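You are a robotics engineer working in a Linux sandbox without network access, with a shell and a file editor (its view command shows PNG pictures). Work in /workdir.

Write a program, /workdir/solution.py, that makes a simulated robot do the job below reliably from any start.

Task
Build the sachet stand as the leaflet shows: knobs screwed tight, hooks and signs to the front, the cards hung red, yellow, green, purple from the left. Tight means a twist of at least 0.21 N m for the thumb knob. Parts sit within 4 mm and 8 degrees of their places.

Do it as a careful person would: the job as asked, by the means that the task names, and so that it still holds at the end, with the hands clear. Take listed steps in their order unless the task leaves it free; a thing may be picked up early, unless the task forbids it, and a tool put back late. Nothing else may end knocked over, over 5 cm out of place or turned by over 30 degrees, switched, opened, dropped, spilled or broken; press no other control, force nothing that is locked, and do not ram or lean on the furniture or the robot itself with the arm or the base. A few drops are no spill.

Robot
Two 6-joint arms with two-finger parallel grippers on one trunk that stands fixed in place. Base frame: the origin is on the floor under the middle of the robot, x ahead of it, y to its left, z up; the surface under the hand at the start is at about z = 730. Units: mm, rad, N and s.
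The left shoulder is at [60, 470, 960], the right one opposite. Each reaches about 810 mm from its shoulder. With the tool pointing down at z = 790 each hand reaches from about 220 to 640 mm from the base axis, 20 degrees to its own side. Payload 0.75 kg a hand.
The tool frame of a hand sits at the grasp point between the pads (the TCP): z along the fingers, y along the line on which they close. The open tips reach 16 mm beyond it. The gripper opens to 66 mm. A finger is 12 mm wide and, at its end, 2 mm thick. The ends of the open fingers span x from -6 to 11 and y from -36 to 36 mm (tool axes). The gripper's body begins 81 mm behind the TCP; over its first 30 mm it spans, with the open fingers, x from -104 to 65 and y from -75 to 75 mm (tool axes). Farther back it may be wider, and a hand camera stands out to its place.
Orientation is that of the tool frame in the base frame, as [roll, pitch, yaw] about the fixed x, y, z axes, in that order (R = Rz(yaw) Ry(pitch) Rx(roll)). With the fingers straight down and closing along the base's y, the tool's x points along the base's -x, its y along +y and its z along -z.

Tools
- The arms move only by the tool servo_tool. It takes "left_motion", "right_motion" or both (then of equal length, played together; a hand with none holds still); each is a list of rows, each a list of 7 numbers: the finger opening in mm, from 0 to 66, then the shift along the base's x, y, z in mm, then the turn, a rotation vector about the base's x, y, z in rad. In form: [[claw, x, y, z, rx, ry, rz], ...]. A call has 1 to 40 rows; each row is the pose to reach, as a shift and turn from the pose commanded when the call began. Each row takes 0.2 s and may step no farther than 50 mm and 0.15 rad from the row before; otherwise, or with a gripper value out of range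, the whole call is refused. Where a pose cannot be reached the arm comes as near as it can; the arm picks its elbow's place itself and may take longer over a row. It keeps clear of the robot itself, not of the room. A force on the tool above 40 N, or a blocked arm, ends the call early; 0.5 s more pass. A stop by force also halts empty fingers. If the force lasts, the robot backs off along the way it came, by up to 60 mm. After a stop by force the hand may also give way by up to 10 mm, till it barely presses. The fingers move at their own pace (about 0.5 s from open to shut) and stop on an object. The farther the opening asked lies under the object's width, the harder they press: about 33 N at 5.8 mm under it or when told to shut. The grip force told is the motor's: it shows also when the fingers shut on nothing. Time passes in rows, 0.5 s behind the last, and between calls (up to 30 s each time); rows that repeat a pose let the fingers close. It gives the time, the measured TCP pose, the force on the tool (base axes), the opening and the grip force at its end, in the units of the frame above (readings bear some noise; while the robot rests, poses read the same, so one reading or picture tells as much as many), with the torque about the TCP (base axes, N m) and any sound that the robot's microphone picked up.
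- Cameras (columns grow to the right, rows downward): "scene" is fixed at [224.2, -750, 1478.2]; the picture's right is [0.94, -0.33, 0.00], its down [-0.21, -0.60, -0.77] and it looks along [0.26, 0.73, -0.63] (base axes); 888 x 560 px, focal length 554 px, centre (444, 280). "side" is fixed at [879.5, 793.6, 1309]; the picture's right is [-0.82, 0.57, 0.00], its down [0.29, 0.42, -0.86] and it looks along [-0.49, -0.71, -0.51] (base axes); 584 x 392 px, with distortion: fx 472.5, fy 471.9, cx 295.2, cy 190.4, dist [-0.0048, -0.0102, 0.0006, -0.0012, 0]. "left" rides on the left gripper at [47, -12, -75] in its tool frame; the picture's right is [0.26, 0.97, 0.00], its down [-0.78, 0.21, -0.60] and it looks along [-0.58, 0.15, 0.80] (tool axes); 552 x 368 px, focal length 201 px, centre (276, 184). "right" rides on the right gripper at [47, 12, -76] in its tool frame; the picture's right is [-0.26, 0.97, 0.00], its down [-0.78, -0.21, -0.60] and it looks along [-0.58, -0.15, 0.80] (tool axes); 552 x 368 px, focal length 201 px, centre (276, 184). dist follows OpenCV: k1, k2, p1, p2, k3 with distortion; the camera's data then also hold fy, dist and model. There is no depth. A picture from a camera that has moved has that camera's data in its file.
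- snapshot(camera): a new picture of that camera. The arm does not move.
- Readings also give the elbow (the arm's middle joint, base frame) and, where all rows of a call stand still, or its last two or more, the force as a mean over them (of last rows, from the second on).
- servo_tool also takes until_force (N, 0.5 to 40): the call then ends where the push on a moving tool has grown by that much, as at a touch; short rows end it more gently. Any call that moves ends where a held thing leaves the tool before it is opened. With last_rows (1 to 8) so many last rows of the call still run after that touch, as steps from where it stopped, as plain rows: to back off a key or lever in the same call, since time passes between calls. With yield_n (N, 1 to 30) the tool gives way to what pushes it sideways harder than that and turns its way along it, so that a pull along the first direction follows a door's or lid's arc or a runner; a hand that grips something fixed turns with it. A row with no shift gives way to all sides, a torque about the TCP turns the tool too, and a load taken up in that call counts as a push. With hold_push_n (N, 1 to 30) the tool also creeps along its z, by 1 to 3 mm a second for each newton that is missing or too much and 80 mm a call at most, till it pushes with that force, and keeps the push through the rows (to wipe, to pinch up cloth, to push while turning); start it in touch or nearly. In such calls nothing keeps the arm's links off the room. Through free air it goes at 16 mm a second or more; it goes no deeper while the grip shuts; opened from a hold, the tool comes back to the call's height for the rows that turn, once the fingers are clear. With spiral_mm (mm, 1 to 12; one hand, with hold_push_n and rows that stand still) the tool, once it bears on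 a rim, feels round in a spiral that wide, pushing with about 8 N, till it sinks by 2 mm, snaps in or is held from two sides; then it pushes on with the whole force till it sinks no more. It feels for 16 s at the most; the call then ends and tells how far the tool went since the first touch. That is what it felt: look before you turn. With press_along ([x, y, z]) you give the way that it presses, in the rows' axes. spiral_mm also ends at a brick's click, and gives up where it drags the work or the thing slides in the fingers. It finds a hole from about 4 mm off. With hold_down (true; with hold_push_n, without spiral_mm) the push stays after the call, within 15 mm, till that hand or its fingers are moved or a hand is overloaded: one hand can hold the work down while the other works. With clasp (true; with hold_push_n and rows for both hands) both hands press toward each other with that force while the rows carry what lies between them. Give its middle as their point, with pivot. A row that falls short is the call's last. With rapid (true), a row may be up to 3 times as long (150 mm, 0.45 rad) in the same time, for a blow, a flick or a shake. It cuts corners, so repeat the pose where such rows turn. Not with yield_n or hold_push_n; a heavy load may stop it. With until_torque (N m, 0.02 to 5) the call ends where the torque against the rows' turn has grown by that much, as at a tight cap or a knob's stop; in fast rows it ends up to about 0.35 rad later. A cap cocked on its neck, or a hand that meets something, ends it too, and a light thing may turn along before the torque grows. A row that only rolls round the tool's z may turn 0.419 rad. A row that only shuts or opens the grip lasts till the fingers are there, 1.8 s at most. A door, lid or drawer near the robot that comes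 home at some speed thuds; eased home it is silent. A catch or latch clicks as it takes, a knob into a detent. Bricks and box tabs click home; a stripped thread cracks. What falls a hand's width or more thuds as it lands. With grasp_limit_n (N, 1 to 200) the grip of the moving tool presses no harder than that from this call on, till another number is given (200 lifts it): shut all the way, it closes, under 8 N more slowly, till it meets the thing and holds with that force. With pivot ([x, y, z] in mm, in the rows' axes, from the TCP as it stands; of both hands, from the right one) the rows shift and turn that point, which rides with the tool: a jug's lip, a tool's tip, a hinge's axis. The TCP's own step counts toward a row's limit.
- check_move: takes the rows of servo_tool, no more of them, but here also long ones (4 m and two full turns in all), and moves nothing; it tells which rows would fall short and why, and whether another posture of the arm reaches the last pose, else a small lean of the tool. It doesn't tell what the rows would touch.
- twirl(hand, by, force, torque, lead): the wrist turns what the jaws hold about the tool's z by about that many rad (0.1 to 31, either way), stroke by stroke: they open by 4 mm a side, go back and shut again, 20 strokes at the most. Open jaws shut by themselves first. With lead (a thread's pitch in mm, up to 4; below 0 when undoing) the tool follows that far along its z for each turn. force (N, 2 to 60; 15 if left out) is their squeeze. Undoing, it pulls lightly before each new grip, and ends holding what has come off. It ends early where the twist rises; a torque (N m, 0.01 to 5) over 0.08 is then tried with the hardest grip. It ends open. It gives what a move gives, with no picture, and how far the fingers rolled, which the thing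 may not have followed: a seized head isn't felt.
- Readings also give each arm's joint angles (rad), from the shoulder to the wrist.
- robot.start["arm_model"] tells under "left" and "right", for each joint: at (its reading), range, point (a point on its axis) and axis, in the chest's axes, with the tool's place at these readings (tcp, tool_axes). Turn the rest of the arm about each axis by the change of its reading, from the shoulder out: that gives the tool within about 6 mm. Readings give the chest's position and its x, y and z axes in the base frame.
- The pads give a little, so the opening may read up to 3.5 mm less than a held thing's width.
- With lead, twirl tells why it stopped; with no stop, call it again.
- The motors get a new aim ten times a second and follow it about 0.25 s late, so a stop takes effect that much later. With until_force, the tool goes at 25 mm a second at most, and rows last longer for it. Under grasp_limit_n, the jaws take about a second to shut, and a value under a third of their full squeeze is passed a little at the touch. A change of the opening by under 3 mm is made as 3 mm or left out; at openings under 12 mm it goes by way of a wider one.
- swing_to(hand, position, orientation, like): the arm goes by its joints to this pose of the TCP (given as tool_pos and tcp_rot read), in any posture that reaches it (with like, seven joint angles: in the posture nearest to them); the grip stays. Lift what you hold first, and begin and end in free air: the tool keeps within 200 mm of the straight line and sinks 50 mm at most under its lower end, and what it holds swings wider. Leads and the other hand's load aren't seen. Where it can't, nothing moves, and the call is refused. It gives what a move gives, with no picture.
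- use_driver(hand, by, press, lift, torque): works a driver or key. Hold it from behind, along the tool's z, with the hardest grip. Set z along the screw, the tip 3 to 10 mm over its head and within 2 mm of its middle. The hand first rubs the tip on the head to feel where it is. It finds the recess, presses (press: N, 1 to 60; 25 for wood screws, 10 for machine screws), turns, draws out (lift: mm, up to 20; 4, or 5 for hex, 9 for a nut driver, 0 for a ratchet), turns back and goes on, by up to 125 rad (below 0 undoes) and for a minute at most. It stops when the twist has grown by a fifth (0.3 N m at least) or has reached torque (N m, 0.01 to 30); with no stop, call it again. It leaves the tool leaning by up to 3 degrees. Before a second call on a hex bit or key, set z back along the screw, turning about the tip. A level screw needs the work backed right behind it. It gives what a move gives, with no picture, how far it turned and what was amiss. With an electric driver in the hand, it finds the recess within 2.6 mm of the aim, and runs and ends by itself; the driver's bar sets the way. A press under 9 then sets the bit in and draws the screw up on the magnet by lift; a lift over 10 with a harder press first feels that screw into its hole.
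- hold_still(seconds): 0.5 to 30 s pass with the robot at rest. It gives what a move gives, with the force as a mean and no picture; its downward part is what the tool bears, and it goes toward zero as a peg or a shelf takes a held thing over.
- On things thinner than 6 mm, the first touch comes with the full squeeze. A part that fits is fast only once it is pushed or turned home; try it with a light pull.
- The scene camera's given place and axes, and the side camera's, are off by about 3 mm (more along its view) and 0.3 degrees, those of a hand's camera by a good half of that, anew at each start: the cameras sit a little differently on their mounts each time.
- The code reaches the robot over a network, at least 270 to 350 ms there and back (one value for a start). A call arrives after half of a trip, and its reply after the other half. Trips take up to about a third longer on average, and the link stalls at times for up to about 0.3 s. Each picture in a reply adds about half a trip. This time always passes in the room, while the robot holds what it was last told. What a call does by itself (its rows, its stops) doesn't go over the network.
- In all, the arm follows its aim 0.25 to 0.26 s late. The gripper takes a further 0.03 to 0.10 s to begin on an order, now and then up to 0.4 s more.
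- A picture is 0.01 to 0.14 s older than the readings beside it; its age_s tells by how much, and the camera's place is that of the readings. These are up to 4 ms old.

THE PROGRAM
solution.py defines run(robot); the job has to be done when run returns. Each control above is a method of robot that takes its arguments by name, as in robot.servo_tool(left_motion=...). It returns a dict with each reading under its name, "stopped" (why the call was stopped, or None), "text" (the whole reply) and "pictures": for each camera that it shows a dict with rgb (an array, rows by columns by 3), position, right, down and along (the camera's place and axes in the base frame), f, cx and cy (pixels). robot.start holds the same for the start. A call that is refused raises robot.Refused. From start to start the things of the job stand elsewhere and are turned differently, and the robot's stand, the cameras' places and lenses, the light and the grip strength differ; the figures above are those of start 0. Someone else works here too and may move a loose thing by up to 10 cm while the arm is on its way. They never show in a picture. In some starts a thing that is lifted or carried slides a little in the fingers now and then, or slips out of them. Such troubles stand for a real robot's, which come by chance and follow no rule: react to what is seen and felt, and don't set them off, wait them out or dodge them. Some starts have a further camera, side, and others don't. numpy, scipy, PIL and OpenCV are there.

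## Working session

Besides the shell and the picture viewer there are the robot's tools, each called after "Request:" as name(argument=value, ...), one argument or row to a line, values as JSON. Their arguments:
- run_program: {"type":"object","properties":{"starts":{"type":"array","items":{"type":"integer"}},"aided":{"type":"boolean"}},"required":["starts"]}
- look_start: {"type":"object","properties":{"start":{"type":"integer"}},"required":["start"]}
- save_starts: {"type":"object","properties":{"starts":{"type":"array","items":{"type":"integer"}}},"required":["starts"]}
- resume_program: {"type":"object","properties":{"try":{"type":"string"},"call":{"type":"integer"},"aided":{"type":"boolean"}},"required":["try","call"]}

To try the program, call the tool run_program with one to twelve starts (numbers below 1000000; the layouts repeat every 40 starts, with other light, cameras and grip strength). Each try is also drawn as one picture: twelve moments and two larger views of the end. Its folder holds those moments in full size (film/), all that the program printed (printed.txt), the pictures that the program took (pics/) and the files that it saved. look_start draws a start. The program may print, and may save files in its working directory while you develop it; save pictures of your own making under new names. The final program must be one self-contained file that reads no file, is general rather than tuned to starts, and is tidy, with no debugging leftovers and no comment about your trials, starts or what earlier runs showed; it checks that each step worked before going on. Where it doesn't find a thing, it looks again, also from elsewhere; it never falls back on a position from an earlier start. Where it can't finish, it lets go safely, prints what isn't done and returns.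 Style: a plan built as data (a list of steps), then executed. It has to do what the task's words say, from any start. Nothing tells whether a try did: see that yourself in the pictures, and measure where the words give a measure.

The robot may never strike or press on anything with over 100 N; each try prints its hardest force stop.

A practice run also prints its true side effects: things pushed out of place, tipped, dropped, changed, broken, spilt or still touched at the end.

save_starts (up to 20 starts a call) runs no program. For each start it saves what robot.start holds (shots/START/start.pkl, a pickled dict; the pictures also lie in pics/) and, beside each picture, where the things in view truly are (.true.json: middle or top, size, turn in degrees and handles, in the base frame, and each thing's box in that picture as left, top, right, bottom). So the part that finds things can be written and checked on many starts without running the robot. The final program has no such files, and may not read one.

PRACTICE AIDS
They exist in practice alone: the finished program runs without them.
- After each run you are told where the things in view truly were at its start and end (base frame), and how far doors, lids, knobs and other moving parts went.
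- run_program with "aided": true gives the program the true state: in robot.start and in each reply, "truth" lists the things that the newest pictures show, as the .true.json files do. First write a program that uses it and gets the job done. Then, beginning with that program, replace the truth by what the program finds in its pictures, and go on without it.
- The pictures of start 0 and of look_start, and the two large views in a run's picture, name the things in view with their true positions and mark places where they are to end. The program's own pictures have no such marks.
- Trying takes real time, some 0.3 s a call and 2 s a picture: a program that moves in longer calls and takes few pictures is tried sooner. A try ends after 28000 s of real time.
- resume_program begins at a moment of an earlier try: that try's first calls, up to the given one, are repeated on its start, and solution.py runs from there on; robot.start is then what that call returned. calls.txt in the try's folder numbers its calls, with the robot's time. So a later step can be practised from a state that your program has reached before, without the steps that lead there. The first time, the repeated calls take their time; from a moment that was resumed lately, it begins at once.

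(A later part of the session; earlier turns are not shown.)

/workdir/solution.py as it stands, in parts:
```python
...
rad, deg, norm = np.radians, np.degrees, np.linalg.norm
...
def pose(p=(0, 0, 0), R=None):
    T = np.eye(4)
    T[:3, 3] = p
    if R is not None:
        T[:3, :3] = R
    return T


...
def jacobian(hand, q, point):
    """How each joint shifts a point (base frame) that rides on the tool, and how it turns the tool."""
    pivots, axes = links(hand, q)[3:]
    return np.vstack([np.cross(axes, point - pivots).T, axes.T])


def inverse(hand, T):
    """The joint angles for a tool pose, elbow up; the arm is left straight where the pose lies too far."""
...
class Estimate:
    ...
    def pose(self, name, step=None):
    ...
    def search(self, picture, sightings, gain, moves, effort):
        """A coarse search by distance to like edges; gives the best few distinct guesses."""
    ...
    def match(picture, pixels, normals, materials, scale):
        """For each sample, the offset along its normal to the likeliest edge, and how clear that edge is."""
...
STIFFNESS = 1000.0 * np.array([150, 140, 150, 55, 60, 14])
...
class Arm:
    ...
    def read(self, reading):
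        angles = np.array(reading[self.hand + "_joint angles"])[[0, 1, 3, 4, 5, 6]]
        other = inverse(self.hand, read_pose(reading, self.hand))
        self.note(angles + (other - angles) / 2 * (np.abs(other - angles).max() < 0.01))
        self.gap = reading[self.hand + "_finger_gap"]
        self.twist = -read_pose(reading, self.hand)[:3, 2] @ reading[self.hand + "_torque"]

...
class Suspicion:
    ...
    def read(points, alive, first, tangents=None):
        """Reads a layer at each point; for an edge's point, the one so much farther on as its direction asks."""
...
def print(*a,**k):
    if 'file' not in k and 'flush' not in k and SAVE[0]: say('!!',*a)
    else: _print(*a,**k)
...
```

View /workdir/v/a.png

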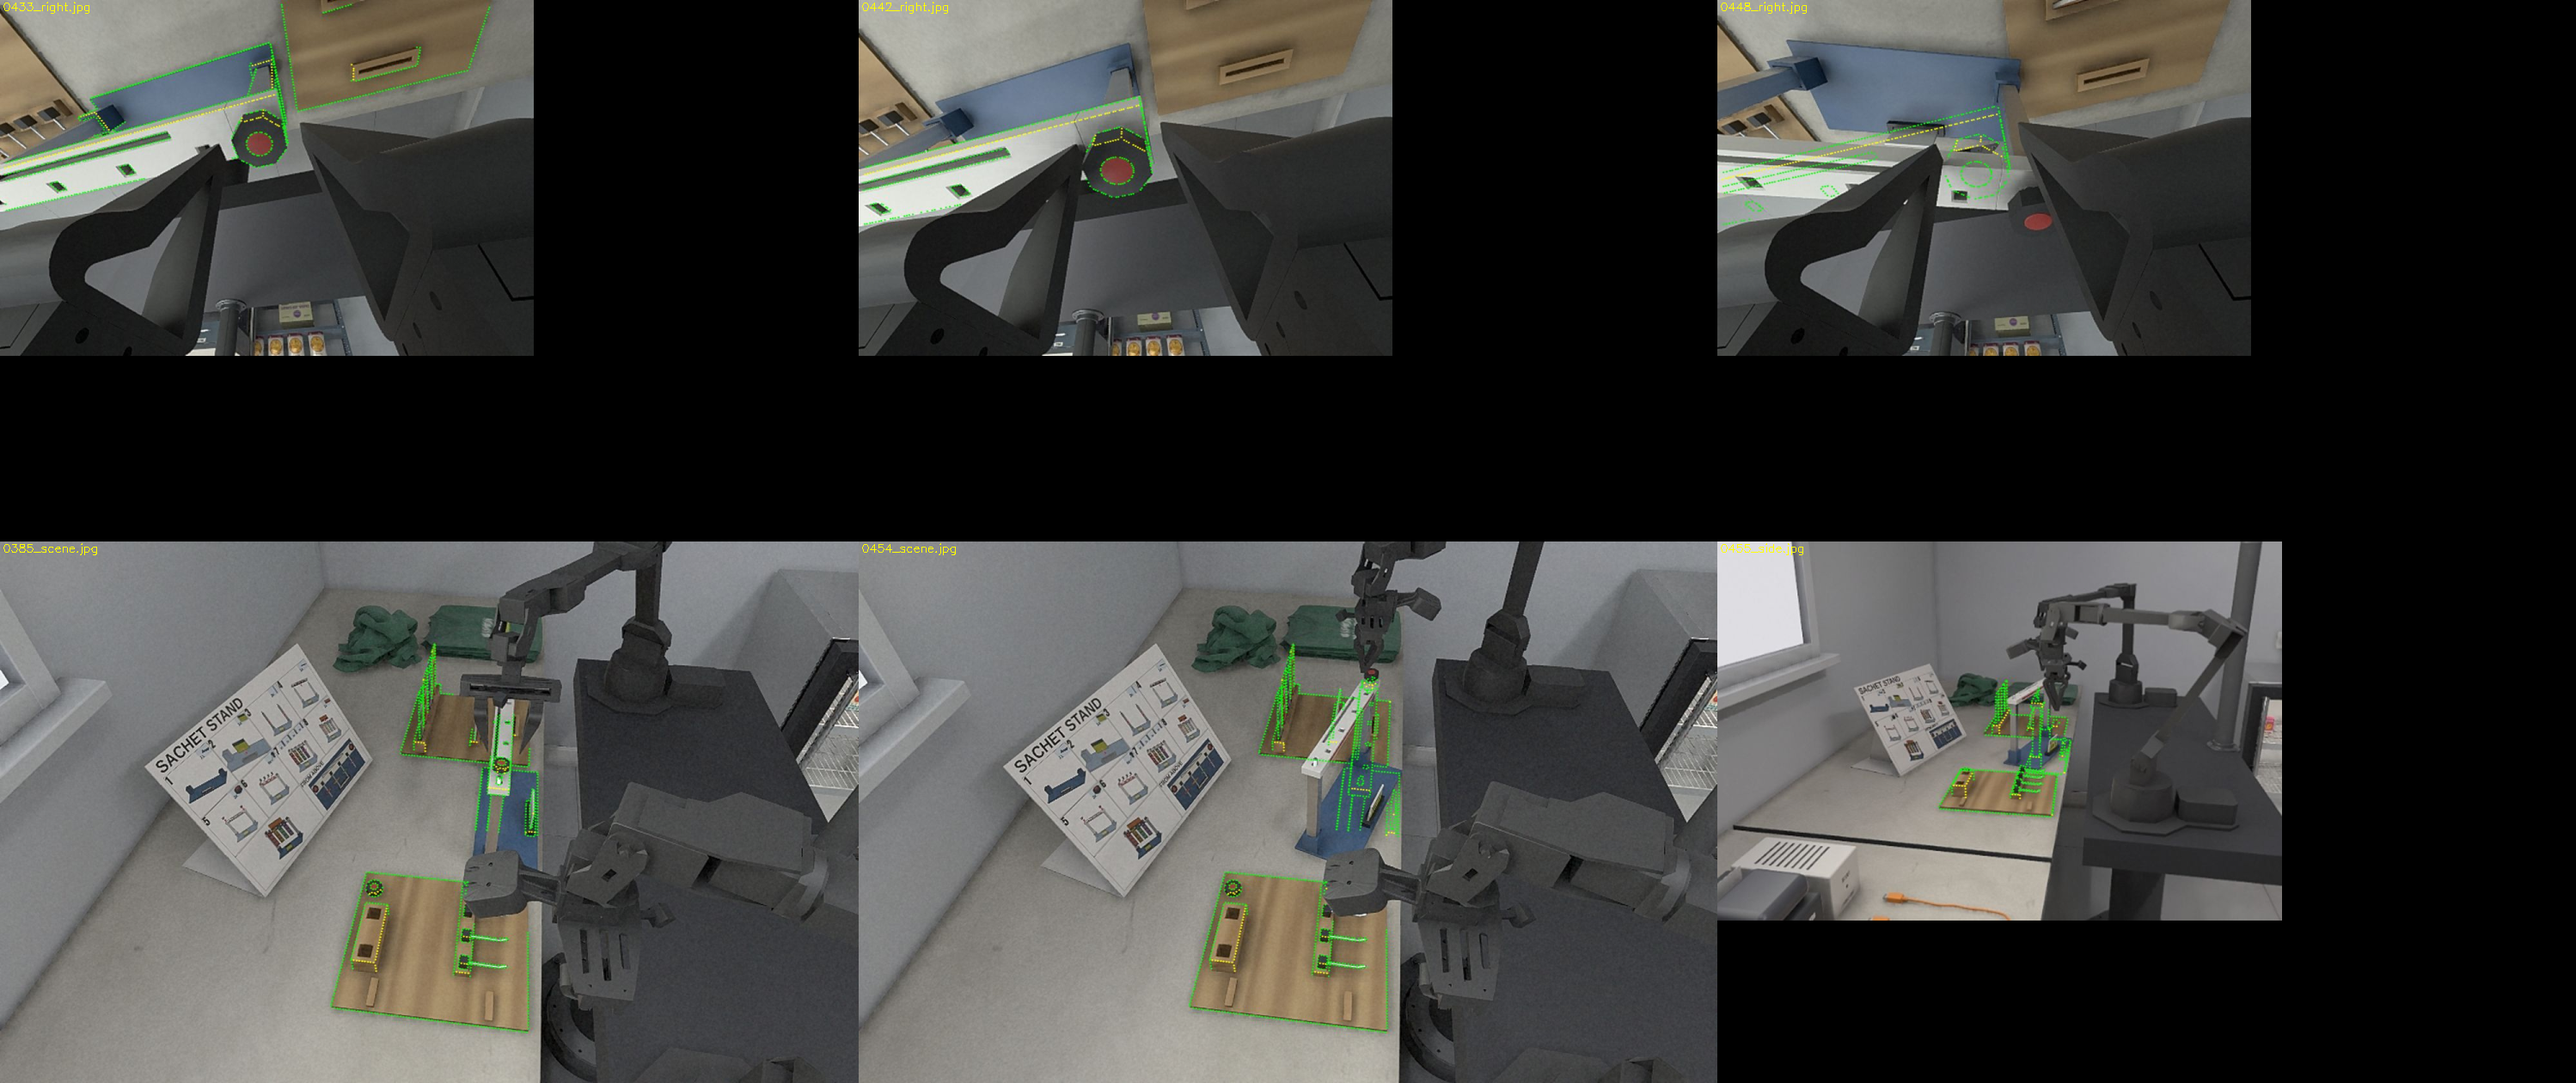

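```bash
cd /workdir; ./H 50 94 690 790 "  look \|decide\|servo\|SHIFT" 140 | head -44; echo ...; ./H 50 94 1170 1400 "  look \|decide\|servo\|SHIFT\|held\|push_home" 120 | head -64
```

```text
[691 1408] lifted (419.8 327.1 804.7 | 177.1 -44.8 -5.2) gap 13.9 sq 25 F [ 3. -2. -6.]
[694 1424] witness far 231 tilt 75 toward 60 vs own 76 closing 145
[696 1424] held hook 1 in tool -28.3 0.4 -8.5 | ev 3.0 y-88 t2 d[4.1 0.6 2.9] y-87 t4 | ref d[3.7 1.6 0.5] y-88 t0
[701 1431] held hook 1 in tool -28.4 0.5 -8.6 | ev 2.7 y-88 t3 d[4.5 0.9 2.4] y-88 t5 | ref d[3.6 1.5 0.4] y-88 t0
[706 1437] held hook 1 in tool -26.9 0.3 -10.1 | ev 2.8 y-89 t4 d[3.9 0.2 0.5] y-88 t5 | ref d[3.6 1.5 0.4] y-88 t0
[709 1444] hover [1.0 0.8 5.8 | -2.4 1.4 -0.4] sd 1.1 1.0 1.1 Fz 3
[710 1450] feel_in [3.3 3.0 -0.4 | -1.2 1.1 -0.8] sd 1.3 1.3 1.4 Fz 18
[711 1452] lifted (341.4 -4.4 987.1 | -179.2 -41.4 -0.0) gap 13.9 sq 26 F [ 0. -2. -2.]
[713 1452] held hook 1 in tool -27.2 0.1 -10.3 | ev 2.1 y-89 t1 d[4.3 0.1 0.9] y-89 t2 | ref d[3.5 1.3 0.4] y-88 t0
[718 1459] held hook 1 in tool -27.3 -0.0 -9.9 | ev 1.7 y-88 t3 d[3.8 0.6 0.7] y-87 t4 | ref d[3.5 1.2 0.4] y-88 t0
[723 1466] held hook 1 in tool -27.4 -0.1 -9.8 | ev 2.5 y-88 t2 d[3.7 0.6 0.6] y-87 t4 | ref d[3.5 1.2 0.3] y-88 t0
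[726 1472] hover [1.3 0.1 3.4 | -1.0 1.8 -0.0] sd 0.6 0.8 0.8 Fz -5
[727 1479] feel_in [4.0 3.0 0.8 | 0.2 1.2 -0.5] sd 0.9 1.2 1.2 Fz 14
[728 1481] lifted (340.6 -3.2 987.8 | -179.6 -41.0 0.7) gap 13.9 sq 25 F [ 1. -2. -4.]
[730 1481] held hook 1 in tool -29.3 0.0 -8.4 | ev 3.2 y-88 t4 d[4.1 0.7 3.7] y-88 t3 | ref d[3.4 1.2 0.3] y-88 t0
[735 1488] held hook 1 in tool -29.0 0.1 -8.7 | ev 2.7 y-88 t2 d[4.3 0.2 2.8] y-88 t9 | ref d[3.6 1.2 0.3] y-88 t0
[740 1495] held hook 1 in tool -27.6 -0.1 -9.6 | ev 2.4 y-89 t5 d[4.3 0.4 1.2] y-89 t10 | ref d[3.5 1.1 0.2] y-88 t0
[743 1501] hover [0.6 -0.2 5.0 | -2.6 1.7 -0.2] sd 1.1 0.9 1.0 Fz 0
[744 1508] feel_in [3.7 1.8 1.4 | -1.4 0.8 -0.4] sd 1.3 1.3 1.3 Fz 16
[745 1510] lifted (340.7 -2.9 983.8 | 179.1 -36.0 1.7) gap 13.9 sq 25 F [-4. 11. -6.]
[747 1510] held hook 1 in tool -26.8 -0.6 -10.6 | ev 3.4 y-89 t6 d[ 4.3 -0.1 0.5] y-89 t9 | ref d[3.8 1. 0.2] y-88 t0
[752 1517] held hook 1 in tool -26.7 -0.7 -10.8 | ev 2.2 y-88 t4 d[ 4.5 -0.7 0.4] y-88 t6 | ref d[3.7 1. 0.2] y-88 t0
[757 1523] held hook 1 in tool -26.4 -0.8 -11.1 | ev 2.0 y-88 t5 d[ 3.9 -0.2 0.2] y-88 t7 | ref d[3.7 0.9 0.2] y-88 t0
[760 1530] hover [2.4 1.6 1.8 | -2.6 1.2 -0.6] sd 1.1 1.2 1.3 Fz -5
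[761 1536] feel_in [4.1 4.5 0.9 | -1.3 0.6 -0.9] sd 1.2 1.4 1.5 Fz 12
[762 1538] lifted (343.4 -3.4 985.1 | 177.6 -40.7 3.1) gap 13.9 sq 25 F [ 2. -9. -0.]
[764 1538] held hook 1 in tool -26.1 -1.0 -11.2 | ev 2.6 y-89 t3 d[ 3.4 -0.3 0.5] y-89 t4 | ref d[3.7 0.9 0.2] y-88 t0
[769 1545] held hook 1 in tool -26.1 -1.0 -11.0 | ev 2.2 y-88 t3 d[ 3.8 -0.3 0.6] y-87 t3 | ref d[3.7 1. 0.2] y-88 t0
[774 1552] held hook 1 in tool -26.0 -1.1 -11.0 | ev 3.0 y-88 t3 d[ 4.1 -0.4 0.6] y-87 t4 | ref d[3.7 0.9 0.2] y-88 t0
[777 1558] hover [0.2 0.4 3.8 | -2.2 1.4 0.1] sd 0.5 0.9 0.8 Fz 3
[778 1564] feel_in [-1.4 1.2 -9.6 | -2.4 1.9 0.3] sd 0.8 1.2 1.2 Fz 8
[779 1568] push_home [-0.7 3.0 -10.4 | 0.8 0.2 -0.1] sd 1.2 1.6 1.7 Fz 18
[782 1569] held hook 1 in tool -26.5 -0.9 -9.4 | ev 1.9 y-88 t3 d[ 3.7 -0.5 2.1] y-88 t2 | ref d[4.2 0.1 0.2] y-88 t0
[782 1569] home True -1.2 2.4 1.9 tilt 3.2
[786 1575] verify hook 1 5.3 moved -0.1 0.2 0.0 est [310. 0. 953.] y-88 t4 d[3.9 0.7 1.4] y-88 t4
[786 1575] seated hook 1 -0.1 0.9 0.4 est [310. 0. 953.] y-88 t4 d[3.9 0.7 1.4] y-88 t4
[786 1575] way hook 1 3.3 [('right', 1, 15, 'bar', 93)]
...
[1172 2342] took hook 4 (409.9 182.3 770.0 | 178.6 -1.2 -6.2) gap 13.9 sq 26 F [-7. 5. -0.]
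[1174 2346] lifted (409.6 184.5 804.4 | 178.6 -1.0 -6.0) gap 13.9 sq 25 F [ 6. -5. -3.]
[1178 2362] witness far 230 tilt 55 toward 60 vs own 75 closing 133
[1193 2383] hover [0.8 2.0 5.6 | -1.4 1.3 0.3] sd 1.1 1.0 0.7 Fz -5
[1194 2389] feel_in [1.4 5.1 -1.8 | -0.8 0.8 0.4] sd 1.3 1.3 1.0 Fz 4
[1196 2394] lifted (344.9 61.1 997.3 | 178.9 3.4 1.8) gap 13.9 sq 25 F [ 4. -6. 4.]
[1208 2408] hover [0.1 0.4 6.2 | -2.5 1.6 -0.1] sd 0.4 0.2 0.3 Fz -2
[1209 2416] feel_in [1.1 3.5 -0.9 | -1.8 1.0 0.1] sd 0.8 0.9 0.8 Fz 6
[1211 2422] lifted (342.1 63.3 990.5 | 179.5 4.4 1.9) gap 13.9 sq 25 F [-9. 11. -9.]
[1226 2442] hover [1.3 1.1 6.5 | -2.3 1.5 0.1] sd 1.2 1.0 0.7 Fz 6
[1227 2449] feel_in [1.3 4.0 -1.3 | -1.5 0.9 0.4] sd 1.4 1.3 1.1 Fz 17
[1229 2454] lifted (341.7 61.7 993.8 | 178.9 3.4 2.1) gap 13.9 sq 25 F [-8. 10. -6.]
[1244 2474] hover [0.6 2.2 6.5 | -1.9 1.8 -0.0] sd 0.7 0.7 0.6 Fz -7
[1245 2481] feel_in [1.8 4.8 -1.6 | -1.5 1.2 0.1] sd 1.0 1.1 0.9 Fz 14
[1247 2486] lifted (343.8 64.2 990.6 | 178.8 3.9 1.8) gap 13.9 sq 25 F [-6. 9. -7.]
[1262 2507] hover [-1.1 1.0 7.9 | -2.3 1.2 0.2] sd 0.8 0.8 0.8 Fz -8
[1263 2514] feel_in [-1.8 2.7 -1.9 | -2.1 0.8 0.3] sd 1.1 1.2 1.1 Fz 14
[1265 2519] lifted (343.6 63.7 994.7 | 178.5 3.2 1.7) gap 13.9 sq 25 F [ 10. -13. 7.]
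[1280 2539] hover [1.8 0.4 2.7 | -2.6 0.9 0.1] sd 0.9 0.7 0.6 Fz -5
[1281 2546] feel_in [3.3 3.0 -1.5 | -2.1 0.3 0.2] sd 1.1 1.0 0.9 Fz 10
[1283 2551] lifted (342.2 62.2 990.3 | 178.6 4.0 1.5) gap 13.9 sq 25 F [-10. 11. -8.]
[1283 2551] !! put a hook into hole 1: the hook 4 does not go in
[1285 2554] lifted (344.5 60.5 1009.5 | 177.9 3.4 1.4) gap 13.9 sq 25 F [-12. 16. -9.]
[1294 2577] witness far 230 tilt 75 toward 90 vs own 85 closing 164
[1309 2598] hover [-0.4 3.0 4.2 | -2.7 1.4 0.1] sd 0.8 0.7 0.6 Fz -5
[1310 2604] feel_in [0.3 6.6 -1.2 | -2.1 0.8 0.3] sd 1.1 1.1 1.0 Fz 16
[1312 2610] lifted (347.0 64.8 990.8 | 178.5 5.1 1.7) gap 13.9 sq 25 F [-9. 12. -8.]
[1327 2630] hover [-0.8 -0.2 6.0 | -2.3 0.8 -0.1] sd 0.6 0.6 0.6 Fz -4
[1328 2636] feel_in [-1.4 3.1 -1.9 | -2.0 0.7 0.3] sd 1.0 1.0 0.9 Fz 11
[1330 2641] lifted (344.9 61.7 994.0 | 178.6 4.9 1.8) gap 13.9 sq 24 F [ 0. -2. 2.]
[1345 2662] hover [3.0 3.0 7.1 | -1.2 1.7 0.0] sd 0.7 0.7 0.7 Fz -3
[1346 2669] feel_in [2.8 6.4 -1.4 | -0.9 1.5 0.2] sd 1.0 1.1 0.9 Fz 15
[1348 2674] lifted (342.9 61.2 992.8 | 178.4 6.5 1.4) gap 13.9 sq 25 F [-9. 10. -6.]
[1363 2694] hover [-1.4 2.6 3.1 | -2.9 0.8 0.3] sd 1.0 0.9 0.7 Fz 7
[1364 2701] feel_in [-1.0 4.8 -2.2 | -2.6 0.3 0.6] sd 1.2 1.2 1.0 Fz 14
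[1366 2706] lifted (346.3 62.3 994.3 | 178.9 5.2 2.0) gap 13.9 sq 24 F [-1. 1. -2.]
[1381 2726] hover [1.5 -1.0 5.2 | -2.2 0.9 0.1] sd 0.7 0.6 0.6 Fz -5
[1382 2733] feel_in [0.7 -0.0 -7.8 | -2.1 1.2 0.2] sd 1.0 1.0 0.9 Fz 3
[1386 2737] home True 1.0 -1.1 -0.7 tilt 1.6
[1390 2744] verify hook 4 4.8 moved -0.7 -0.2 0.2 est [309. 60. 952.] y-89 t3 d[2.5 2.8 1.6] y-88 t4
[1390 2744] seated hook 4 0.2 0.0 0.4 est [309. 60. 952.] y-89 t3 d[2.5 2.9 1.6] y-88 t4
[1390 2744] == 16 hang the red card rss 488
[1391 2744] way red card 2.8 [('right', 9, 20, 'hook 4', 0)]
[1396 2768] verify red card 2.1 moved 0.1 0.8 0.0 est [ 541. -344. 813.] y-101 t0 d[4.9 4.6 0. ] y-102 t0
```

```bash
cd /workdir; cat > dev/st3.py <<'E'
import glob,re,sys,numpy as np
src=open('/workdir/solution.py').read().split('# ======== dev logging')[0]; exec(src)
rows=[]
for r in sys.argv[1:]:
  for d in sorted(glob.glob(f'/workdir/runs/{r}_*')):
    try: L=open(d+'/log.txt',errors='ignore').read().split('\n')
    except: continue
    cur=None; ev=None; way={}
    for l in L:
        m=re.search(r"way (\S+ ?\S*) \S+ \[\('(left|right)'",l)
        if m: way[m[1].strip()]=m[2]
        m=re.search(r'took (.*) \(',l)
        if m: cur=m[1]; hand=way.get(cur)
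        m=re.match(r'\[(\d+) .*(hover|feel_in) \[(.*?)\|.*Fz (\S+)',l)
        if m:
            v=np.array(m[3].split(),float)
            if m[2]=='hover': hv=v
            else: ev=[d[-11:],m[1],cur,hand,hv,v]
        if 'seated' in l: ev=None
        m=re.search(r'lifted \((.*?)\|(.*?)\)',l)
        if m and ev and ev[3] and ev[5][2]>-3.5 and ev[2][:4] in('hook','knob'):
            T=pose(np.array(m[1].split(),float)-10*Z,Rotation.from_euler('xyz',rad(np.array(m[2].split(),float))).as_matrix()); q=inverse(ev[3],T)
            J=jacobian(ev[3],q,T[:3,3]-25*Z)[:3]; C=J/STIFFNESS@J.T; c=C[:2,2]/C[2,2]
            if ev[2][:4]=='hook': print(ev[0],ev[1],ev[2],ev[3],'drift',(ev[5]-ev[4])[:2].round(1),'z',ev[5][2],'model',(np.array([-c[1],c[0]])*(4+ev[5][2])+.5).round(1),'Czz %.2f'%C[2,2],'q2 %.2f'%q[2])
            ev=None
E
python3 dev/st3.py 047 048 050 | awk 'NR<=40'
```

```text
047_start70 708 hook 1 right drift [-0.8  1.7] z 0.4 model [-0.4  1.6] Czz 2.57 q2 1.69
047_start71 753 hook 4 left drift [-0.7 -1.9] z -0.3 model [0.8 0.7] Czz 2.53 q2 0.62
047_start74 821 hook 3 left drift [-0.1 -1.1] z 16.6 model [2.3 3.5] Czz 3.65 q2 0.72
048_start75 940 hook 4 left drift [1.9 3.9] z 0.7 model [1.2 1.4] Czz 3.24 q2 1.26
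048_start76 794 hook 2 left drift [-0.1 -1.4] z -1.0 model [0.8 0.9] Czz 3.46 q2 0.74
050_start92 640 hook 2 left drift [-1.2  3.9] z -2.2 model [0.8 0.8] Czz 3.25 q2 1.12
050_start92 675 hook 2 left drift [0.9 0.8] z -1.9 model [0.8 0.6] Czz 2.78 q2 1.74
050_start92 693 hook 2 left drift [2.  0.7] z -1.6 model [0.9 0.6] Czz 2.75 q2 1.76
050_start92 731 hook 2 left drift [3.8 0.2] z -1.3 model [0.9 0.5] Czz 2.65 q2 1.71
050_start94 710 hook 1 left drift [2.3 2.2] z -0.4 model [1.1 1.1] Czz 3.07 q2 1.23
050_start94 727 hook 1 left drift [2.7 2.9] z 0.8 model [1.3 1.3] Czz 3.06 q2 1.23
050_start94 744 hook 1 left drift [3.1 2. ] z 1.4 model [1.4 1.5] Czz 3.04 q2 1.20
050_start94 761 hook 1 left drift [1.7 2.9] z 0.9 model [1.4 1.4] Czz 3.08 q2 1.25
050_start94 935 hook 3 left drift [2.1 2.6] z -0.6 model [1.1 1.1] Czz 3.05 q2 1.26
050_start94 953 hook 3 left drift [2.2 1.4] z -2.6 model [0.7 0.7] Czz 3.05 q2 1.29
050_start94 971 hook 3 left drift [2.5 2.7] z -2.0 model [0.8 0.8] Czz 3.03 q2 1.34
050_start94 989 hook 3 left drift [-0.1  4.2] z -1.6 model [0.9 0.9] Czz 3.06 q2 1.33
050_start94 1029 hook 3 left drift [1.3 4.3] z -1.2 model [1. 1.] Czz 3.08 q2 1.37
050_start94 1058 hook 3 left drift [0.3 6. ] z -2.4 model [0.8 0.8] Czz 3.08 q2 1.38
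050_start94 1097 hook 3 left drift [0.9 5.1] z -2.4 model [0.8 0.8] Czz 3.06 q2 1.38
050_start94 1134 hook 3 left drift [0.9 3.6] z -0.1 model [1.1 1.2] Czz 3.02 q2 1.27
050_start94 1194 hook 4 left drift [0.6 3.1] z -1.8 model [0.8 0.7] Czz 2.36 q2 1.06
050_start94 1209 hook 4 left drift [1.  3.1] z -0.9 model [1.  0.8] Czz 2.32 q2 1.08
050_start94 1227 hook 4 left drift [0.  2.9] z -1.3 model [1.  0.8] Czz 2.35 q2 1.09
050_start94 1245 hook 4 left drift [1.2 2.6] z -1.6 model [0.9 0.7] Czz 2.34 q2 1.10
050_start94 1263 hook 4 left drift [-0.7  1.7] z -1.9 model [0.9 0.7] Czz 2.35 q2 1.10
050_start94 1281 hook 4 left drift [1.5 2.6] z -1.5 model [0.9 0.7] Czz 2.34 q2 1.09
050_start94 1310 hook 4 left drift [0.7 3.6] z -1.2 model [1.  0.8] Czz 2.34 q2 1.08
050_start94 1328 hook 4 left drift [-0.6  3.3] z -1.9 model [0.8 0.7] Czz 2.35 q2 1.06
050_start94 1346 hook 4 left drift [-0.2  3.4] z -1.4 model [0.9 0.7] Czz 2.34 q2 1.05
050_start94 1364 hook 4 left drift [0.4 2.2] z -2.2 model [0.8 0.7] Czz 2.35 q2 1.04
050_start97 792 hook 2 left drift [-0.2 -0.2] z -3.4 model [0.6 0.6] Czz 2.58 q2 0.95
```

```bash
cd /workdir; sed -n '1,330p' src/i_find.py
```

```text
# ---------------------------------------------------------------- finding things

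GAZE = unit([0, -0.33, 1])
VIEWS = [f"view {i}" for i in range(4)]
NUDGE = spread(7, 0, 0, 1.8)


@dataclass
class Rest:
    """One way for a thing to lie: its turn, the height of its middle over the table, and the doubt about both."""
    attitude: np.ndarray
    height: float
    lift: float = 0.1
    tilts: tuple = (0.05, 0.05)
    yaws: tuple = (-180, 180)


LEVEL = np.eye(3)
RESTS = {
    "foot": [Rest(LEVEL, 25)],
    "left tray": [Rest(LEVEL, 21.5, yaws=(-125, -55))],
    "right tray": [Rest(LEVEL, 19, yaws=(-125, -55))],
    "bar": [Rest(LEVEL, 18, 5, (13, 2.5))],
    "knob": [Rest(LEVEL, 16, 0.3, (0.5, 0.5), (0, 45))],
    "post": [Rest(Rx(np.pi / 2), 14, 4, (2, 3))],
    "plate": [], "header": [], "card": [],
    "hook": [Rest(Rx(rad(12)), 17, 3, (6, 2)), Rest(Ry(rad(95)), 17, 5, (6, 8)), Rest(Ry(rad(-95)), 17, 5, (6, 8))]}


@dataclass(eq=False)
class Guess:
    """A pose on a parent, and its doubt in the axes of another pose; the picture is the one that it was found in."""
    parent: str
    base: np.ndarray
    doubt: np.ndarray
    about: np.ndarray = field(default_factory=pose)
    picture: Picture = None


@dataclass
class Suspicion:
    """That a thing has made about this move, with this doubt in the axes of a pose; both are given in its own frame."""
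    doubt: np.ndarray
    about: np.ndarray = field(default_factory=pose)
    move: np.ndarray = field(default_factory=pose)
    margin: float = 0.11

    def raise_about(self, estimate, name):
        estimate.frames[name].base = estimate.frames[name].base @ self.move
        estimate.loosen(name, self.doubt, self.about)


Outlook = namedtuple("Outlook", "cost hand pose way", defaults=(None, None, None))
cost_of = itemgetter(0)


def slants(tilts, apart):
    """Directions that lean from straight down by these degrees, all round."""
    return [Rz(rad(toward)) @ Ry(-rad(tilt)) @ -Z for tilt in tilts for toward in range(0, 360, apart)]


def kind_of(name):
    return next((word for word in name.split() if word in RESTS), name)


def middle_of(name):
    points = corners(SHAPES[name].boxes).reshape(-1, 3)
    return (points.min(0) + points.max(0)) / 2


def discrepancy(name, A, B):
    """How far apart two poses put a thing; a knob looks the same turned, and so does a post."""
    probes = corners(SHAPES[name].boxes[:1])[0] if kind_of(name) != "hook" else WIRE
    probes = probes * (Z if kind_of(name) in ("knob", "post") else 1)
    return norm(apply(A, probes) - apply(B, probes), axis=1).max()


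def sweep(picture, eye, name, rest, centre, reach):
    """Scores a thing's colours and edges against a picture at every place and yaw of a patch of table; gives the best."""
    shape, middle, back = SHAPES[name], middle_of(name), inv(eye)
    size = norm(corners(shape.boxes)[..., :2] - middle[:2], axis=2).max()
    step = float(np.clip(size / 25 + 1.2, 2.5, 9))
    grid = np.stack(np.meshgrid(*(np.arange(-r, r + 1, step) for r in np.broadcast_to(reach, 2)), [0]), -1).reshape(-1, 3)
    shifts, centre = (grid @ back[:3, :3].T).astype(np.float32), np.r_[centre[:2], TABLE + rest.height]
    scale = max(0.6 * step * picture.f / norm(centre - eye[:3, 3]), 1.3)
    kinds, paints = np.unique(shape.samples[:, 12].astype(int)), np.unique(shape.spots[:, 6].astype(int))
    nearness = np.exp(-0.5 * (np.arange(256) / 4 / scale) ** 2) - 0.35
    layers = [(100 * nearness).astype(np.int8)[picture.edge_distance(MATERIALS[m], b)]
              for m in kinds for b in range(DIRECTIONS)]
    layers += [(100 * cv2.dilate(picture.material(MATERIALS[m]), None) - 60).astype(np.int8) for m in paints]
    layers = np.stack([np.pad(layers.pop(0) * (picture.blocked == 0), 1) for _ in range(len(layers))])
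    (width, height), random, found = picture.size + 2, np.random.default_rng(0), []

    def read(points, alive, first, tangents=None):
        """Reads a layer at each point; for an edge's point, the one so much farther on as its direction asks."""
        points = points.astype(np.float32) + shifts[alive, None]
        u, v = (points[..., k] / np.maximum(points[..., 2], 10) for k in (0, 1))
        column = np.clip(u * picture.f + picture.centre[0] + 1.5, 0, width - 1).astype(np.int32)
        row = np.clip(v * picture.f + picture.centre[1] + 1.5, 0, height - 1).astype(np.int32)
        if tangents is not None:
            angle = np.arctan2(u * tangents[2] - tangents[0], tangents[1] - v * tangents[2])
            first = first + (angle * DIRECTIONS / 2 / np.pi + DIRECTIONS + 0.5).astype(np.int32) % DIRECTIONS
        return layers.ravel()[(first * height + row) * width + column] / 100

    for yaw in np.arange(*rad(rest.yaws), 1.4 * step / size):
        R = Rz(yaw) @ rest.attitude
        T = pose(centre - R @ middle, R)
        C, alive, scores = back @ T, np.arange(len(grid)), np.zeros(len(grid))
        spots, s = shape.turned_to(inv(C)[:3, 3]), facing(picture, name, shape, C)
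        if len(spots):
            first = len(kinds) * DIRECTIONS + np.searchsorted(paints, spots[:, 6])
            scores += 0.6 * read(apply(C, spots[:, :3]), alive, first).mean(1)
            alive = np.flatnonzero(scores > min(scores.max() - 0.2, np.percentile(scores, 97)))
        s = s.only(~hidden(inv(C)[:3, 3], s.points, shape.solids))
        s = s.only(random.permutation(len(s.points))[:130])
        weights = s.weights * np.where(s.outline, 1, 0.4)
        for some in (slice(20), slice(20, None)):
            tangents = (s.tangents[some] @ C[:3, :3].T * s.sides[some, None]).astype(np.float32).T
            first = np.searchsorted(kinds, s.materials[some]) * DIRECTIONS
            scores[alive] += read(apply(C, s.points[some]), alive, first, tangents) @ weights[some] / weights.sum()
            alive = alive[np.argsort(-scores[alive])[:len(alive) // 6 + 60]]
        found += [(scores[i], shifted(T, grid[i])) for i in alive[:40]]
    return found, step, size


class Finding(Cell):
    refound, witness = None, ()

    def park(self, hand):
        """Takes a hand out of the other's way."""
        T = leaning((260, -400 * SIDE[hand], 1060))
        if norm(self.arms[hand].true_pose()[:3, 3] - T[:3, 3]) > 60:
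            self.travel(hand, T)

    def strain(self, hand, T, gap, obstacles):
        """How ill a tool pose suits an arm; infinite where the arm cannot take it. The fingertips may come close."""
        arm = self.arms[hand]
        q = arm.solve(T)
        if joint_room(q) < 0.02 or q[2] < 0.42:
            return np.inf
        room = separation(arm.boxes(q, gap), obstacles)
        room[:len(SLACK)] += SLACK
        if room.min() < 3:
            return np.inf
        lacks = [(40, 0.3 - joint_room(q)), (300, 0.06 - joint_room(q)), (25, STRAIGHT - q[2]), (40, 0.75 - q[2]),
                 (10, 0.45 - q[4]), (0.6, 14 - room[2 * len(FINGER):].min()), (0.4, 8 - room.min())]
        return sum(weight * max(lack, 0) for weight, lack in lacks)

    def outlooks(self, hand, point, distance, way, cost):
        """The tool poses at which a hand's camera looks that way at a point, each with its cost."""
        arm, mount = self.arms[hand], self.estimate.frames[hand].base
        level = Rotation.align_vectors([way], [mount[:3, :3] @ GAZE])[0].as_matrix()
        for roll in rad(np.arange(0, 360, 30)):
            R = turn(roll * way) @ level
            T = pose(point - distance * way - R @ mount[:3, 3], R)
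            q = arm.solve(T)
            if joint_room(q) > 0.1:
                yield Outlook(cost + 3 * np.abs(q - arm.q).max(), hand, T, way)

    def easiest(self, outlooks, obstacles):
        """The outlook that costs least with its strain; it should keep well clear of its hand's obstacles."""
        best = Outlook(np.inf)
        for cost, hand, T, way in sorted(outlooks, key=cost_of):
            arm = self.arms[hand]
            if cost < best.cost and (room := self.clearance(hand, [arm.solve(T)], obstacles[hand])[0]) > 21:
                cost += 5 * max(35 - room, 0) + self.strain(hand, T, arm.gap, obstacles[hand])
                best = min(best, Outlook(cost, hand, T, way), key=cost_of)
        return best

    def vantage(self, point, distance, used, hands, wish):
        """Takes a hand's camera to where it sees a point from a direction not yet used."""
        outlooks = []
        for way in (-Z, *slants((18, 35, 50), 45)):
            cost = 0.3 * angle_between(way, wish) + sum(max(40 - angle_between(way, other), 0) for other in used)
            outlooks += [outlook for hand in hands for outlook in self.outlooks(hand, point, distance, way, cost)]
        best = self.easiest(outlooks, {hand: self.obstacles(hand, [OTHER[hand]]) for hand in hands})
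        if not best.hand:
            raise Trouble("no camera gets a view there")
        self.park(OTHER[best.hand])
        self.travel(best.hand, best.pose)
        return best

    def keep(self, picture):
        """Holds on to a picture for later searches; a hand's picture gets a frame of its own, where its camera was."""
        if picture.name in HANDS:
            names = [view.name for view in self.views if view.name not in self.grey]
            name = next((n for n in VIEWS if n not in names), None) or names[0]
            self.estimate.put(name, picture.name, np.eye(4), np.zeros(6))
            self.estimate.attach(name, None)
            picture.name = name
        self.views = [view for view in self.views if view.name != picture.name] + [picture]
        self.look(picture.name, self.things(), picture)

    def view(self, point, distance, used=(), hands=HANDS, wish=-Z):
        outlook = self.vantage(point, distance, used, hands, wish)
        self.keep(self.snap(outlook.hand))
        return outlook.way

    def look_afresh(self):
        self.views = []
        for camera in self.overviews:
            self.keep(self.snap(camera))

    def lineage(self, name):
        """A thing and what it rests on, from the table up."""
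        parent = self.estimate.frames[name].parent
        return (self.lineage(parent) if parent in SHAPES else []) + [name]

    def company(self, name):
        """A thing and all that rests on it."""
        return [name] + [n for n in self.things() if name in self.lineage(n)[:-1]]

    def surroundings(self, name):
        """The room that other things take; a tray or the foot would push the parts aside."""
        others = [n for n in self.things() if name not in self.lineage(n) and (n in BASES or name not in BASES)]
        return np.concatenate([TRUNK, *(placed(self.pose(n), SHAPES[n].boxes) for n in others)])

    def guesses(self, picture, name, centre, reach):
        """The likeliest few poses of a thing that differ from each other and leave room for the other things."""
        others, middle, found, out = self.surroundings(name), middle_of(name), [], []
        for rest in RESTS[kind_of(name)]:
            poses, step, size = sweep(picture, self.pose(picture.name), name, rest, centre, reach)
            doubt = np.r_[0.6 * step, 0.6 * step, rest.lift, rad(rest.tilts), step / size]
            about = pose(middle, rest.attitude.T)
            found += [(score, Guess(None, T, doubt, about, picture), 3 * step, step + rest.lift) for score, T in poses]
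        for score, guess, apart, overlap in sorted(found, key=lambda f: -f[0])[:400]:
            if len(out) < 4 and score > 0.05 and all(discrepancy(name, guess.base, other.base) > apart for other in out):
                if separation(placed(guess.base, SHAPES[name].boxes), others).min() > -2 - overlap:
                    out.append(guess)
        return out

    def evidence(self, picture, fit):
        """How well a picture bears the fitted things out by their edges and colours: above zero for them, below against."""
        colours = np.concatenate([self.estimate.likeness(picture, name, fit.step) for name in fit.counts])
        weight = min(len(colours), 8)
        share = (12 * fit.share + weight * colours.sum() / max(len(colours), 1)) / (12 + weight)
        return (share - 0.6) * np.sqrt(sum(fit.counts.values()))

    def judge(self, name, guess):
        """Takes a guess for true and fits it to the kept pictures; gives what each of them says to it."""
        estimate, verdicts = self.estimate, []
        estimate.put(name, guess.parent, guess.base, np.zeros(6), SHAPES[name])
        estimate.loosen(name, guess.doubt, guess.about)
        if guess.picture in self.views:
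            estimate.ride(name, guess.picture.name)
        for picture in sorted(self.views[::-1], key=lambda view: view is not guess.picture):
            fit = estimate.fit(picture, self.company(name))
            verdicts.append(self.evidence(picture, fit) * (0.6 if picture.name in self.grey else 1))
            if verdicts[-1] > 0:
                estimate.accept(fit)
            elif sum(verdicts) < -1:
                break
        return np.array(verdicts)

    def decide(self, name, guesses, enough):
        """Keeps the guess that two pictures bear out better than any rival. Gives the best pose, and if it was kept."""
        estimate, trials = self.estimate, []
        if name not in estimate.frames:
            estimate.put(name, None, np.eye(4), np.zeros(6), SHAPES[name])
            estimate.frames[name].shown = False
        before = estimate.save()
        for guess in list(guesses):
            verdicts = self.judge(name, guess)
            if guess.picture and separation(placed(self.pose(name), SHAPES[name].boxes), self.surroundings(name)).min() < -6:
                verdicts = np.array([-2.0])
            merit = verdicts.sum() + 1.5 * bool(guess.parent)
            trials.append((merit, (verdicts > 0.3).sum(), self.pose(name), estimate.save()))
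            estimate.restore(before)
            if verdicts.sum() < -1:
                guesses.remove(guess)
        merit, witnesses, T, after = max(trials, key=lambda trial: trial[0], default=(0, 0, None, None))
        rivals = [m for m, _, U, _ in trials if 9 < discrepancy(name, T, U)
                  and separation(placed(T, SHAPES[name].boxes), placed(U, SHAPES[name].boxes)).min() < 0]
        kept = merit > enough and witnesses > (enough > 2) and merit - max(rivals, default=0) > enough / 4
        if kept:
            estimate.restore(after)
        return (T if merit > 1 else None), kept

    def locate(self, name, centre, reach, seats=()):
        """Finds a thing in one of some seats or anywhere in a patch of table, looking from elsewhere as long as in doubt."""
        guesses, searched, used = list(seats), [], []
        size = np.ptp(corners(SHAPES[name].boxes).reshape(-1, 3), axis=0).max()
        for attempt in range(6):
            best, kept = self.decide(name, guesses, 3.5) if attempt == 0 and seats else (None, False)
            if not kept:
                for view in self.views[::-1]:
                    if view not in searched and (size > 250 or view.name not in self.grey) and len(guesses) < 10:
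                        guesses += self.guesses(view, name, centre, reach)
                        searched.append(view)
                best, kept = self.decide(name, guesses, 3.5 if attempt < 4 else 2)
            if kept:
                return
            aim = np.r_[centre[:2] + 0.5 * np.multiply(reach, ring(0, 0, attempt > 0, 3)[attempt % 3]), TABLE]
            aim = aim if best is None else apply(best, middle_of(name))
            used.append(self.view(aim, 240 + 0.5 * size if best is not None else 400, used, self.free_hands()))
        raise Trouble(f"the {name} is not to be seen")

    def free_hands(self):
        return [hand for hand in HANDS if not self.arms[hand].held]

    def suspect(self, pictures, name, suspicions):
        """Adds much doubt about a thing where it then fits the pictures clearly better, as it does when it has shifted.

        A picture that the thing fits poorly in any case counts for little.
        """
        estimate, before, trials = self.estimate, self.estimate.save(), []
        for suspicion in (Suspicion(np.zeros(6), margin=0), *suspicions):
            suspicion.raise_about(estimate, name)
            doubted, fits = estimate.save(), []
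            for picture in pictures:
                fits.append(estimate.fit(picture, self.company(name), 3 if trials else 1))
                if fits[-1].merit > 0.51:
                    estimate.accept(fits[-1])
            if not trials or self.in_touch(name):
                counts = [sum(fit.counts.values()) for fit in fits]
                trials.append(([fit.merit for fit in fits], counts, suspicion.margin, doubted))
            estimate.restore(before)
        merits, counts, margins, states = zip(*trials)
        merits = np.average(merits, 1, np.sqrt(np.min(counts, 0) + 0.01) * np.maximum(np.max(merits, 0) - 0.5, 0.03))
        best = np.argmax(np.r_[merits[0], np.where(merits > 0.6, merits - margins, 0)[1:]])
        estimate.restore(states[best])
        return best > 0

    def in_touch(self, name):
        """A held thing has to be between the pads."""
        pads = [placed(arm.true_pose(), PADS) for arm in self.arms.values() if arm.held == name]
        return all(separation(placed(self.pose(name), SHAPES[name].boxes), pad).min() < 4 for pad in pads)
```

```bash
cd /workdir; sed -n '330,470p' src/i_find.py; grep -n "TRUNK\|def gripper_boxes" -A3 src/b_kinematics.py src/d_parts.py src/c_shape.py | head -50; grep -n "def hook_shape" -A12 src/d_parts.py
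```

```text
    def roll_call(self, picture):
        """Makes sure that a picture does not show a tray or the foot to have been moved."""
        estimate = self.estimate
        for name in sorted(set(BASES) & set(self.things()) - {self.refound}):
            T, here, before = self.pose(name), estimate.fit(picture, self.company(name)), estimate.save()
            if here.counts[name] < 30 or here.merit > 0.66:
                continue
            places = [(max(here.merit + 0.15, 0.66), 0.0)]
            for guess in self.guesses(picture, name, apply(T, middle_of(name)), 115):
                estimate.put(name, None, guess.base, np.zeros(6))
                estimate.loosen(name, guess.doubt, guess.about)
                there = estimate.fit(picture, self.company(name))
                way = discrepancy(name, T, estimate.pose(name, there.step))
                places.append((there.merit * (there.counts[name] >= 30) - 0.05 * (way > 25), way))
                estimate.restore(before)
            if max(places)[1] > 25:
                raise Lost(name, "has been moved")
            if max(places)[1] and picture.name not in self.overviews:
                estimate.loosen(name, NUDGE)

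    def borne_out(self, name, pictures):
        return sum(self.evidence(picture, self.estimate.fit(picture, self.company(name))) for picture in pictures)

    def verify(self, pictures, name, marks, doubt):
        """Fits a thing and its neighbours to pictures, and makes sure that it is there. A post's outline hides its turn."""
        doubt = np.r_[doubt[:5], doubt[5] * (kind_of(name) != "post")]
        self.suspect(pictures, name, [Suspicion(doubt, pose(middle_of(name), self.pose(name)[:3, :3].T))])
        for picture in pictures:
            self.look(picture.name, marks, picture)
        if self.borne_out(name, pictures) < -1.2 and name != self.refound:
            raise Lost(name)
        self.refound = None

    def settle_on_trays(self):
        """Loose parts that lie on a tray ride with it."""
        for tray, name in product(TRAYS, set(self.things()) - set(BASES)):
            point = apply(self.estimate.relative(name, tray), middle_of(name)) - SHAPES[tray].boxes[0, 0]
            if not self.estimate.frames[name].parent and np.all(np.abs(point[:2]) < SHAPES[tray].boxes[0, 4, :2]):
                self.estimate.attach(name, tray)

    def refind(self, name):
        """Looks afresh for a thing, and for what it lay on, around the place where it was last known."""
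        self.view(apply(self.pose(name), middle_of(name)), 340, (), self.free_hands())
        for thing in self.lineage(name):
            frame = self.estimate.frames[thing]
            seat = Guess(frame.parent, frame.base, spread(12, 0.05, 0.1, 4) if thing in BASES else spread(2, 1, 1, 2))
            if thing == name or self.borne_out(thing, self.views) < 1.5:
                self.locate(thing, apply(self.pose(thing), middle_of(thing)), 150, [seat])
        self.settle_on_trays()
        self.refound = name


# ---------------------------------------------------------------- the first look round

POST_RACK = [Guess("left tray", pose((x, 0, 8)), spread(0.4, 0.5, 0.1, 1)) for x in (-35, 35)]
HOOK_RACK = [Guess("left tray", pose((-30 + 48 * i, -155, 22), Rx(rad(3))), spread(0.4, 1.5, 0.4, 2)) for i in range(4)]
CARD_RACK = [Guess("right tray", pose((x, 125, 8)), spread(0.5, 1, 0.1, 1)) for x in (-96, -32, 32, 96)]
SIGN_RACKS = {name: [Guess("right tray", pose((0, y, 8)), spread(0.4, 1, 0.1, 0.4))]
              for name, y in (("plate", -90), ("header", 0))}
TABLE_TOP = boxes_from([((150, 1200), (-1500, 1500), (TABLE - 60, TABLE))])
UNSEEN = boxes_from([((230, 1200), (-1500, 1500), (TABLE, 965)), ((560, 1200), (-1500, 1500), (TABLE, 1040))])
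BASES = {"right tray": ((450, -380), (170, 230)), "left tray": ((450, 280), (170, 230)), "foot": ((450, -50), (210, 260))}


class Survey(Finding):
    def spot_on(self, name, x, y):
        return apply(self.pose(name), (x, y, 8))

    def forget(self, names):
        for name in set(names) & set(self.things()):
            self.estimate.frames[name].shown = False

    def find_bases(self):
        """Finds the trays and the foot, then the table's edge."""
        for hand in HANDS if self.things() else ():
            self.park(hand)
        self.forget(BASES)
        self.fixed = np.concatenate([TABLE_TOP, UNSEEN])
        self.look_afresh()
        for name, (centre, reach) in BASES.items():
            self.decide(name, [g for view in self.views for g in self.guesses(view, name, np.array(centre), reach)], 1.5)
        for name in self.overviews + self.things():
            self.estimate.loosen(name, NUDGE if name in BASES else MOUNTING * (name in self.overviews))
        for hand, arm in self.arms.items():
            self.slide(hand, shifted(arm.true_pose(), (1065 - arm.true_pose()[2, 3]) * Z), 30)
        for (name, (centre, reach)), hands in zip(BASES.items(), (["right"], ["left"], HANDS)):
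            known = name in self.things()
            self.view(apply(self.pose(name), middle_of(name)) if known else np.r_[centre, TABLE], 420, (), hands)
            seats = [Guess(None, self.pose(name), spread(12, 0.05, 0.1, 2))] if known else []
            self.locate(name, np.array(centre), reach, seats)
        self.find_edge()

    def find_edge(self):
        """Finds where the table ends before the trays, and keeps the arms from the leaflet and the rest of the table."""
        trays = np.array([corners(placed(self.pose(n), SHAPES[n].boxes[:1]))[0] for n in TRAYS])
        front, back, middle = trays[..., 0].min(), trays[..., 0].max(), trays[..., 1].mean()
        guesses = [Guess(None, pose((front - d, middle, TABLE)), [9, 0, 0.3, 0, 0, 0.01]) for d in (20, 45, 70)]
        before, trials = self.estimate.save(), []
        for guess in guesses:
            trials.append((self.judge("edge", guess).sum(), self.pose("edge")[0, 3]))
            self.estimate.restore(before)
        merit, edge = max(trials)
        self.edge = min(edge, front - 10) if merit > 2 else front - 15
        self.fixed = np.concatenate([TABLE_TOP, boxes_from([
            ((back + 40, 1200), (middle - 280, middle + 280), (TABLE, 1020)),
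            ((back + 170, 1200), (-1500, 1500), (TABLE, 1500)),
            ((edge, 1200), (-1500, trays[..., 1].min() - 70), (TABLE, 930)),
            ((edge, 1200), (trays[..., 1].max() + 260, 1500), (TABLE, 1100))])])

    def survey_right_tray(self):
        centre = self.spot_on("right tray", 0, 20)
        self.view(self.spot_on("right tray", 0, 90) + 60 * Z, 300, (), ["right"], X - Z)
        self.roll_call(self.views[-1])
        self.forget([*SIGN_RACKS, *(colour + " card" for colour in COLOURS)])
        for name, seats in SIGN_RACKS.items():
            self.locate(name, centre, 200, seats)
        for colour in COLOURS:
            self.locate(colour + " card", centre, 200, CARD_RACK)
        self.unsurveyed.discard("right tray")
        self.settle_on_trays()

    def survey_left_tray(self):
        way = self.view(self.spot_on("left tray", 30, -130), 300, (), ["left"])
        self.view(self.spot_on("left tray", -30, -130), 320, [way], ["left"])
        self.roll_call(self.views[-1])
        self.forget(name for name in SHAPES if kind_of(name) in ("post", "hook", "knob", "bar"))
        for i, seat in enumerate(POST_RACK, 1):
            self.locate(f"post {i}", self.spot_on("left tray", 0, -60), 200, [seat])
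        loose = [i for i, seat in enumerate(HOOK_RACK, 1) if not self.decide(f"hook {i}", [seat], 3.5)[1]]
        for i in (1, 2):
            self.locate(f"knob {i}", self.spot_on("left tray", 90, -30), 120)
        self.locate("bar", self.spot_on("left tray", -70, -110), (190, 120))
        for i in loose:
            name, seat = f"hook {i}", HOOK_RACK[i - 1]
            self.locate(name, apply(self.pose("left tray") @ seat.base, middle_of(name)), 120, [seat])
        self.unsurveyed.discard("left tray")
        self.settle_on_trays()
src/d_parts.py:115:TRUNK_FRONT = 178.0
src/d_parts.py:116:BEAM = Shape().prism(rectangle(TRUNK_FRONT - 219, 0, 438, 1220), 780, 834, None)
src/d_parts.py:117:TRUNK = boxes_from([((-260, TRUNK_FRONT + 6), (-610, 610), (774, 840)), ((-240, -170), (-35, 35), (834, 1700))])
src/d_parts.py-118-
src/d_parts.py-119-
src/d_parts.py:120:def gripper_boxes(gap):
src/d_parts.py-121-    fingers = [(x, [s * (gap / 2 + v) for v in y], z) for s in (-1, 1) for x, y, z in FINGER]
src/d_parts.py-122-    return np.concatenate([boxes_from(fingers), GRIPPER_BODY])
src/d_parts.py-123-
51:def hook_shape():
52-    shape = Shape().box((0, 0, 9), (14, 14, 18), "dark").box((0, 0, -6), (7, 7, 12), "any", weight=0.5)
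53-    shape.rod(WIRE[0], WIRE[1], 2).rod(WIRE[1], WIRE[2], 2).paint(np.linspace((0, -16, 10), WIRE[1], 5), 0 * Z, "steel")
54-    shape.paint(lattice((-3, 3), (-3, 3), [18]), Z, "dark")
55-    for side in (X, Y, -X):
56-        shape.paint(lattice([0], [0], (5, 13)) + 7 * side, side, "dark")
57-    return shape.edge(WIRE[2] - 1.5 * X, WIRE[2] + 1.5 * X, 9 * Y, 9 * Y, "any")
58-
59-
60-def knob_shape():
61-    shape = Shape().prism(ring(0, 0, 15, 8, np.pi / 8), 4.5, 16, "dark").prism(ring(0, 0, 8, 8), 0, 4.5, None)
62-    shape.paint(np.c_[ring(0, 0, 3, 4), [16] * 4], Z, "red").paint(np.c_[ring(0, 0, 11, 6), [16] * 6], Z, "dark")
63-    return shape.loop(ring(0, 0, 7), 16, "red")
```

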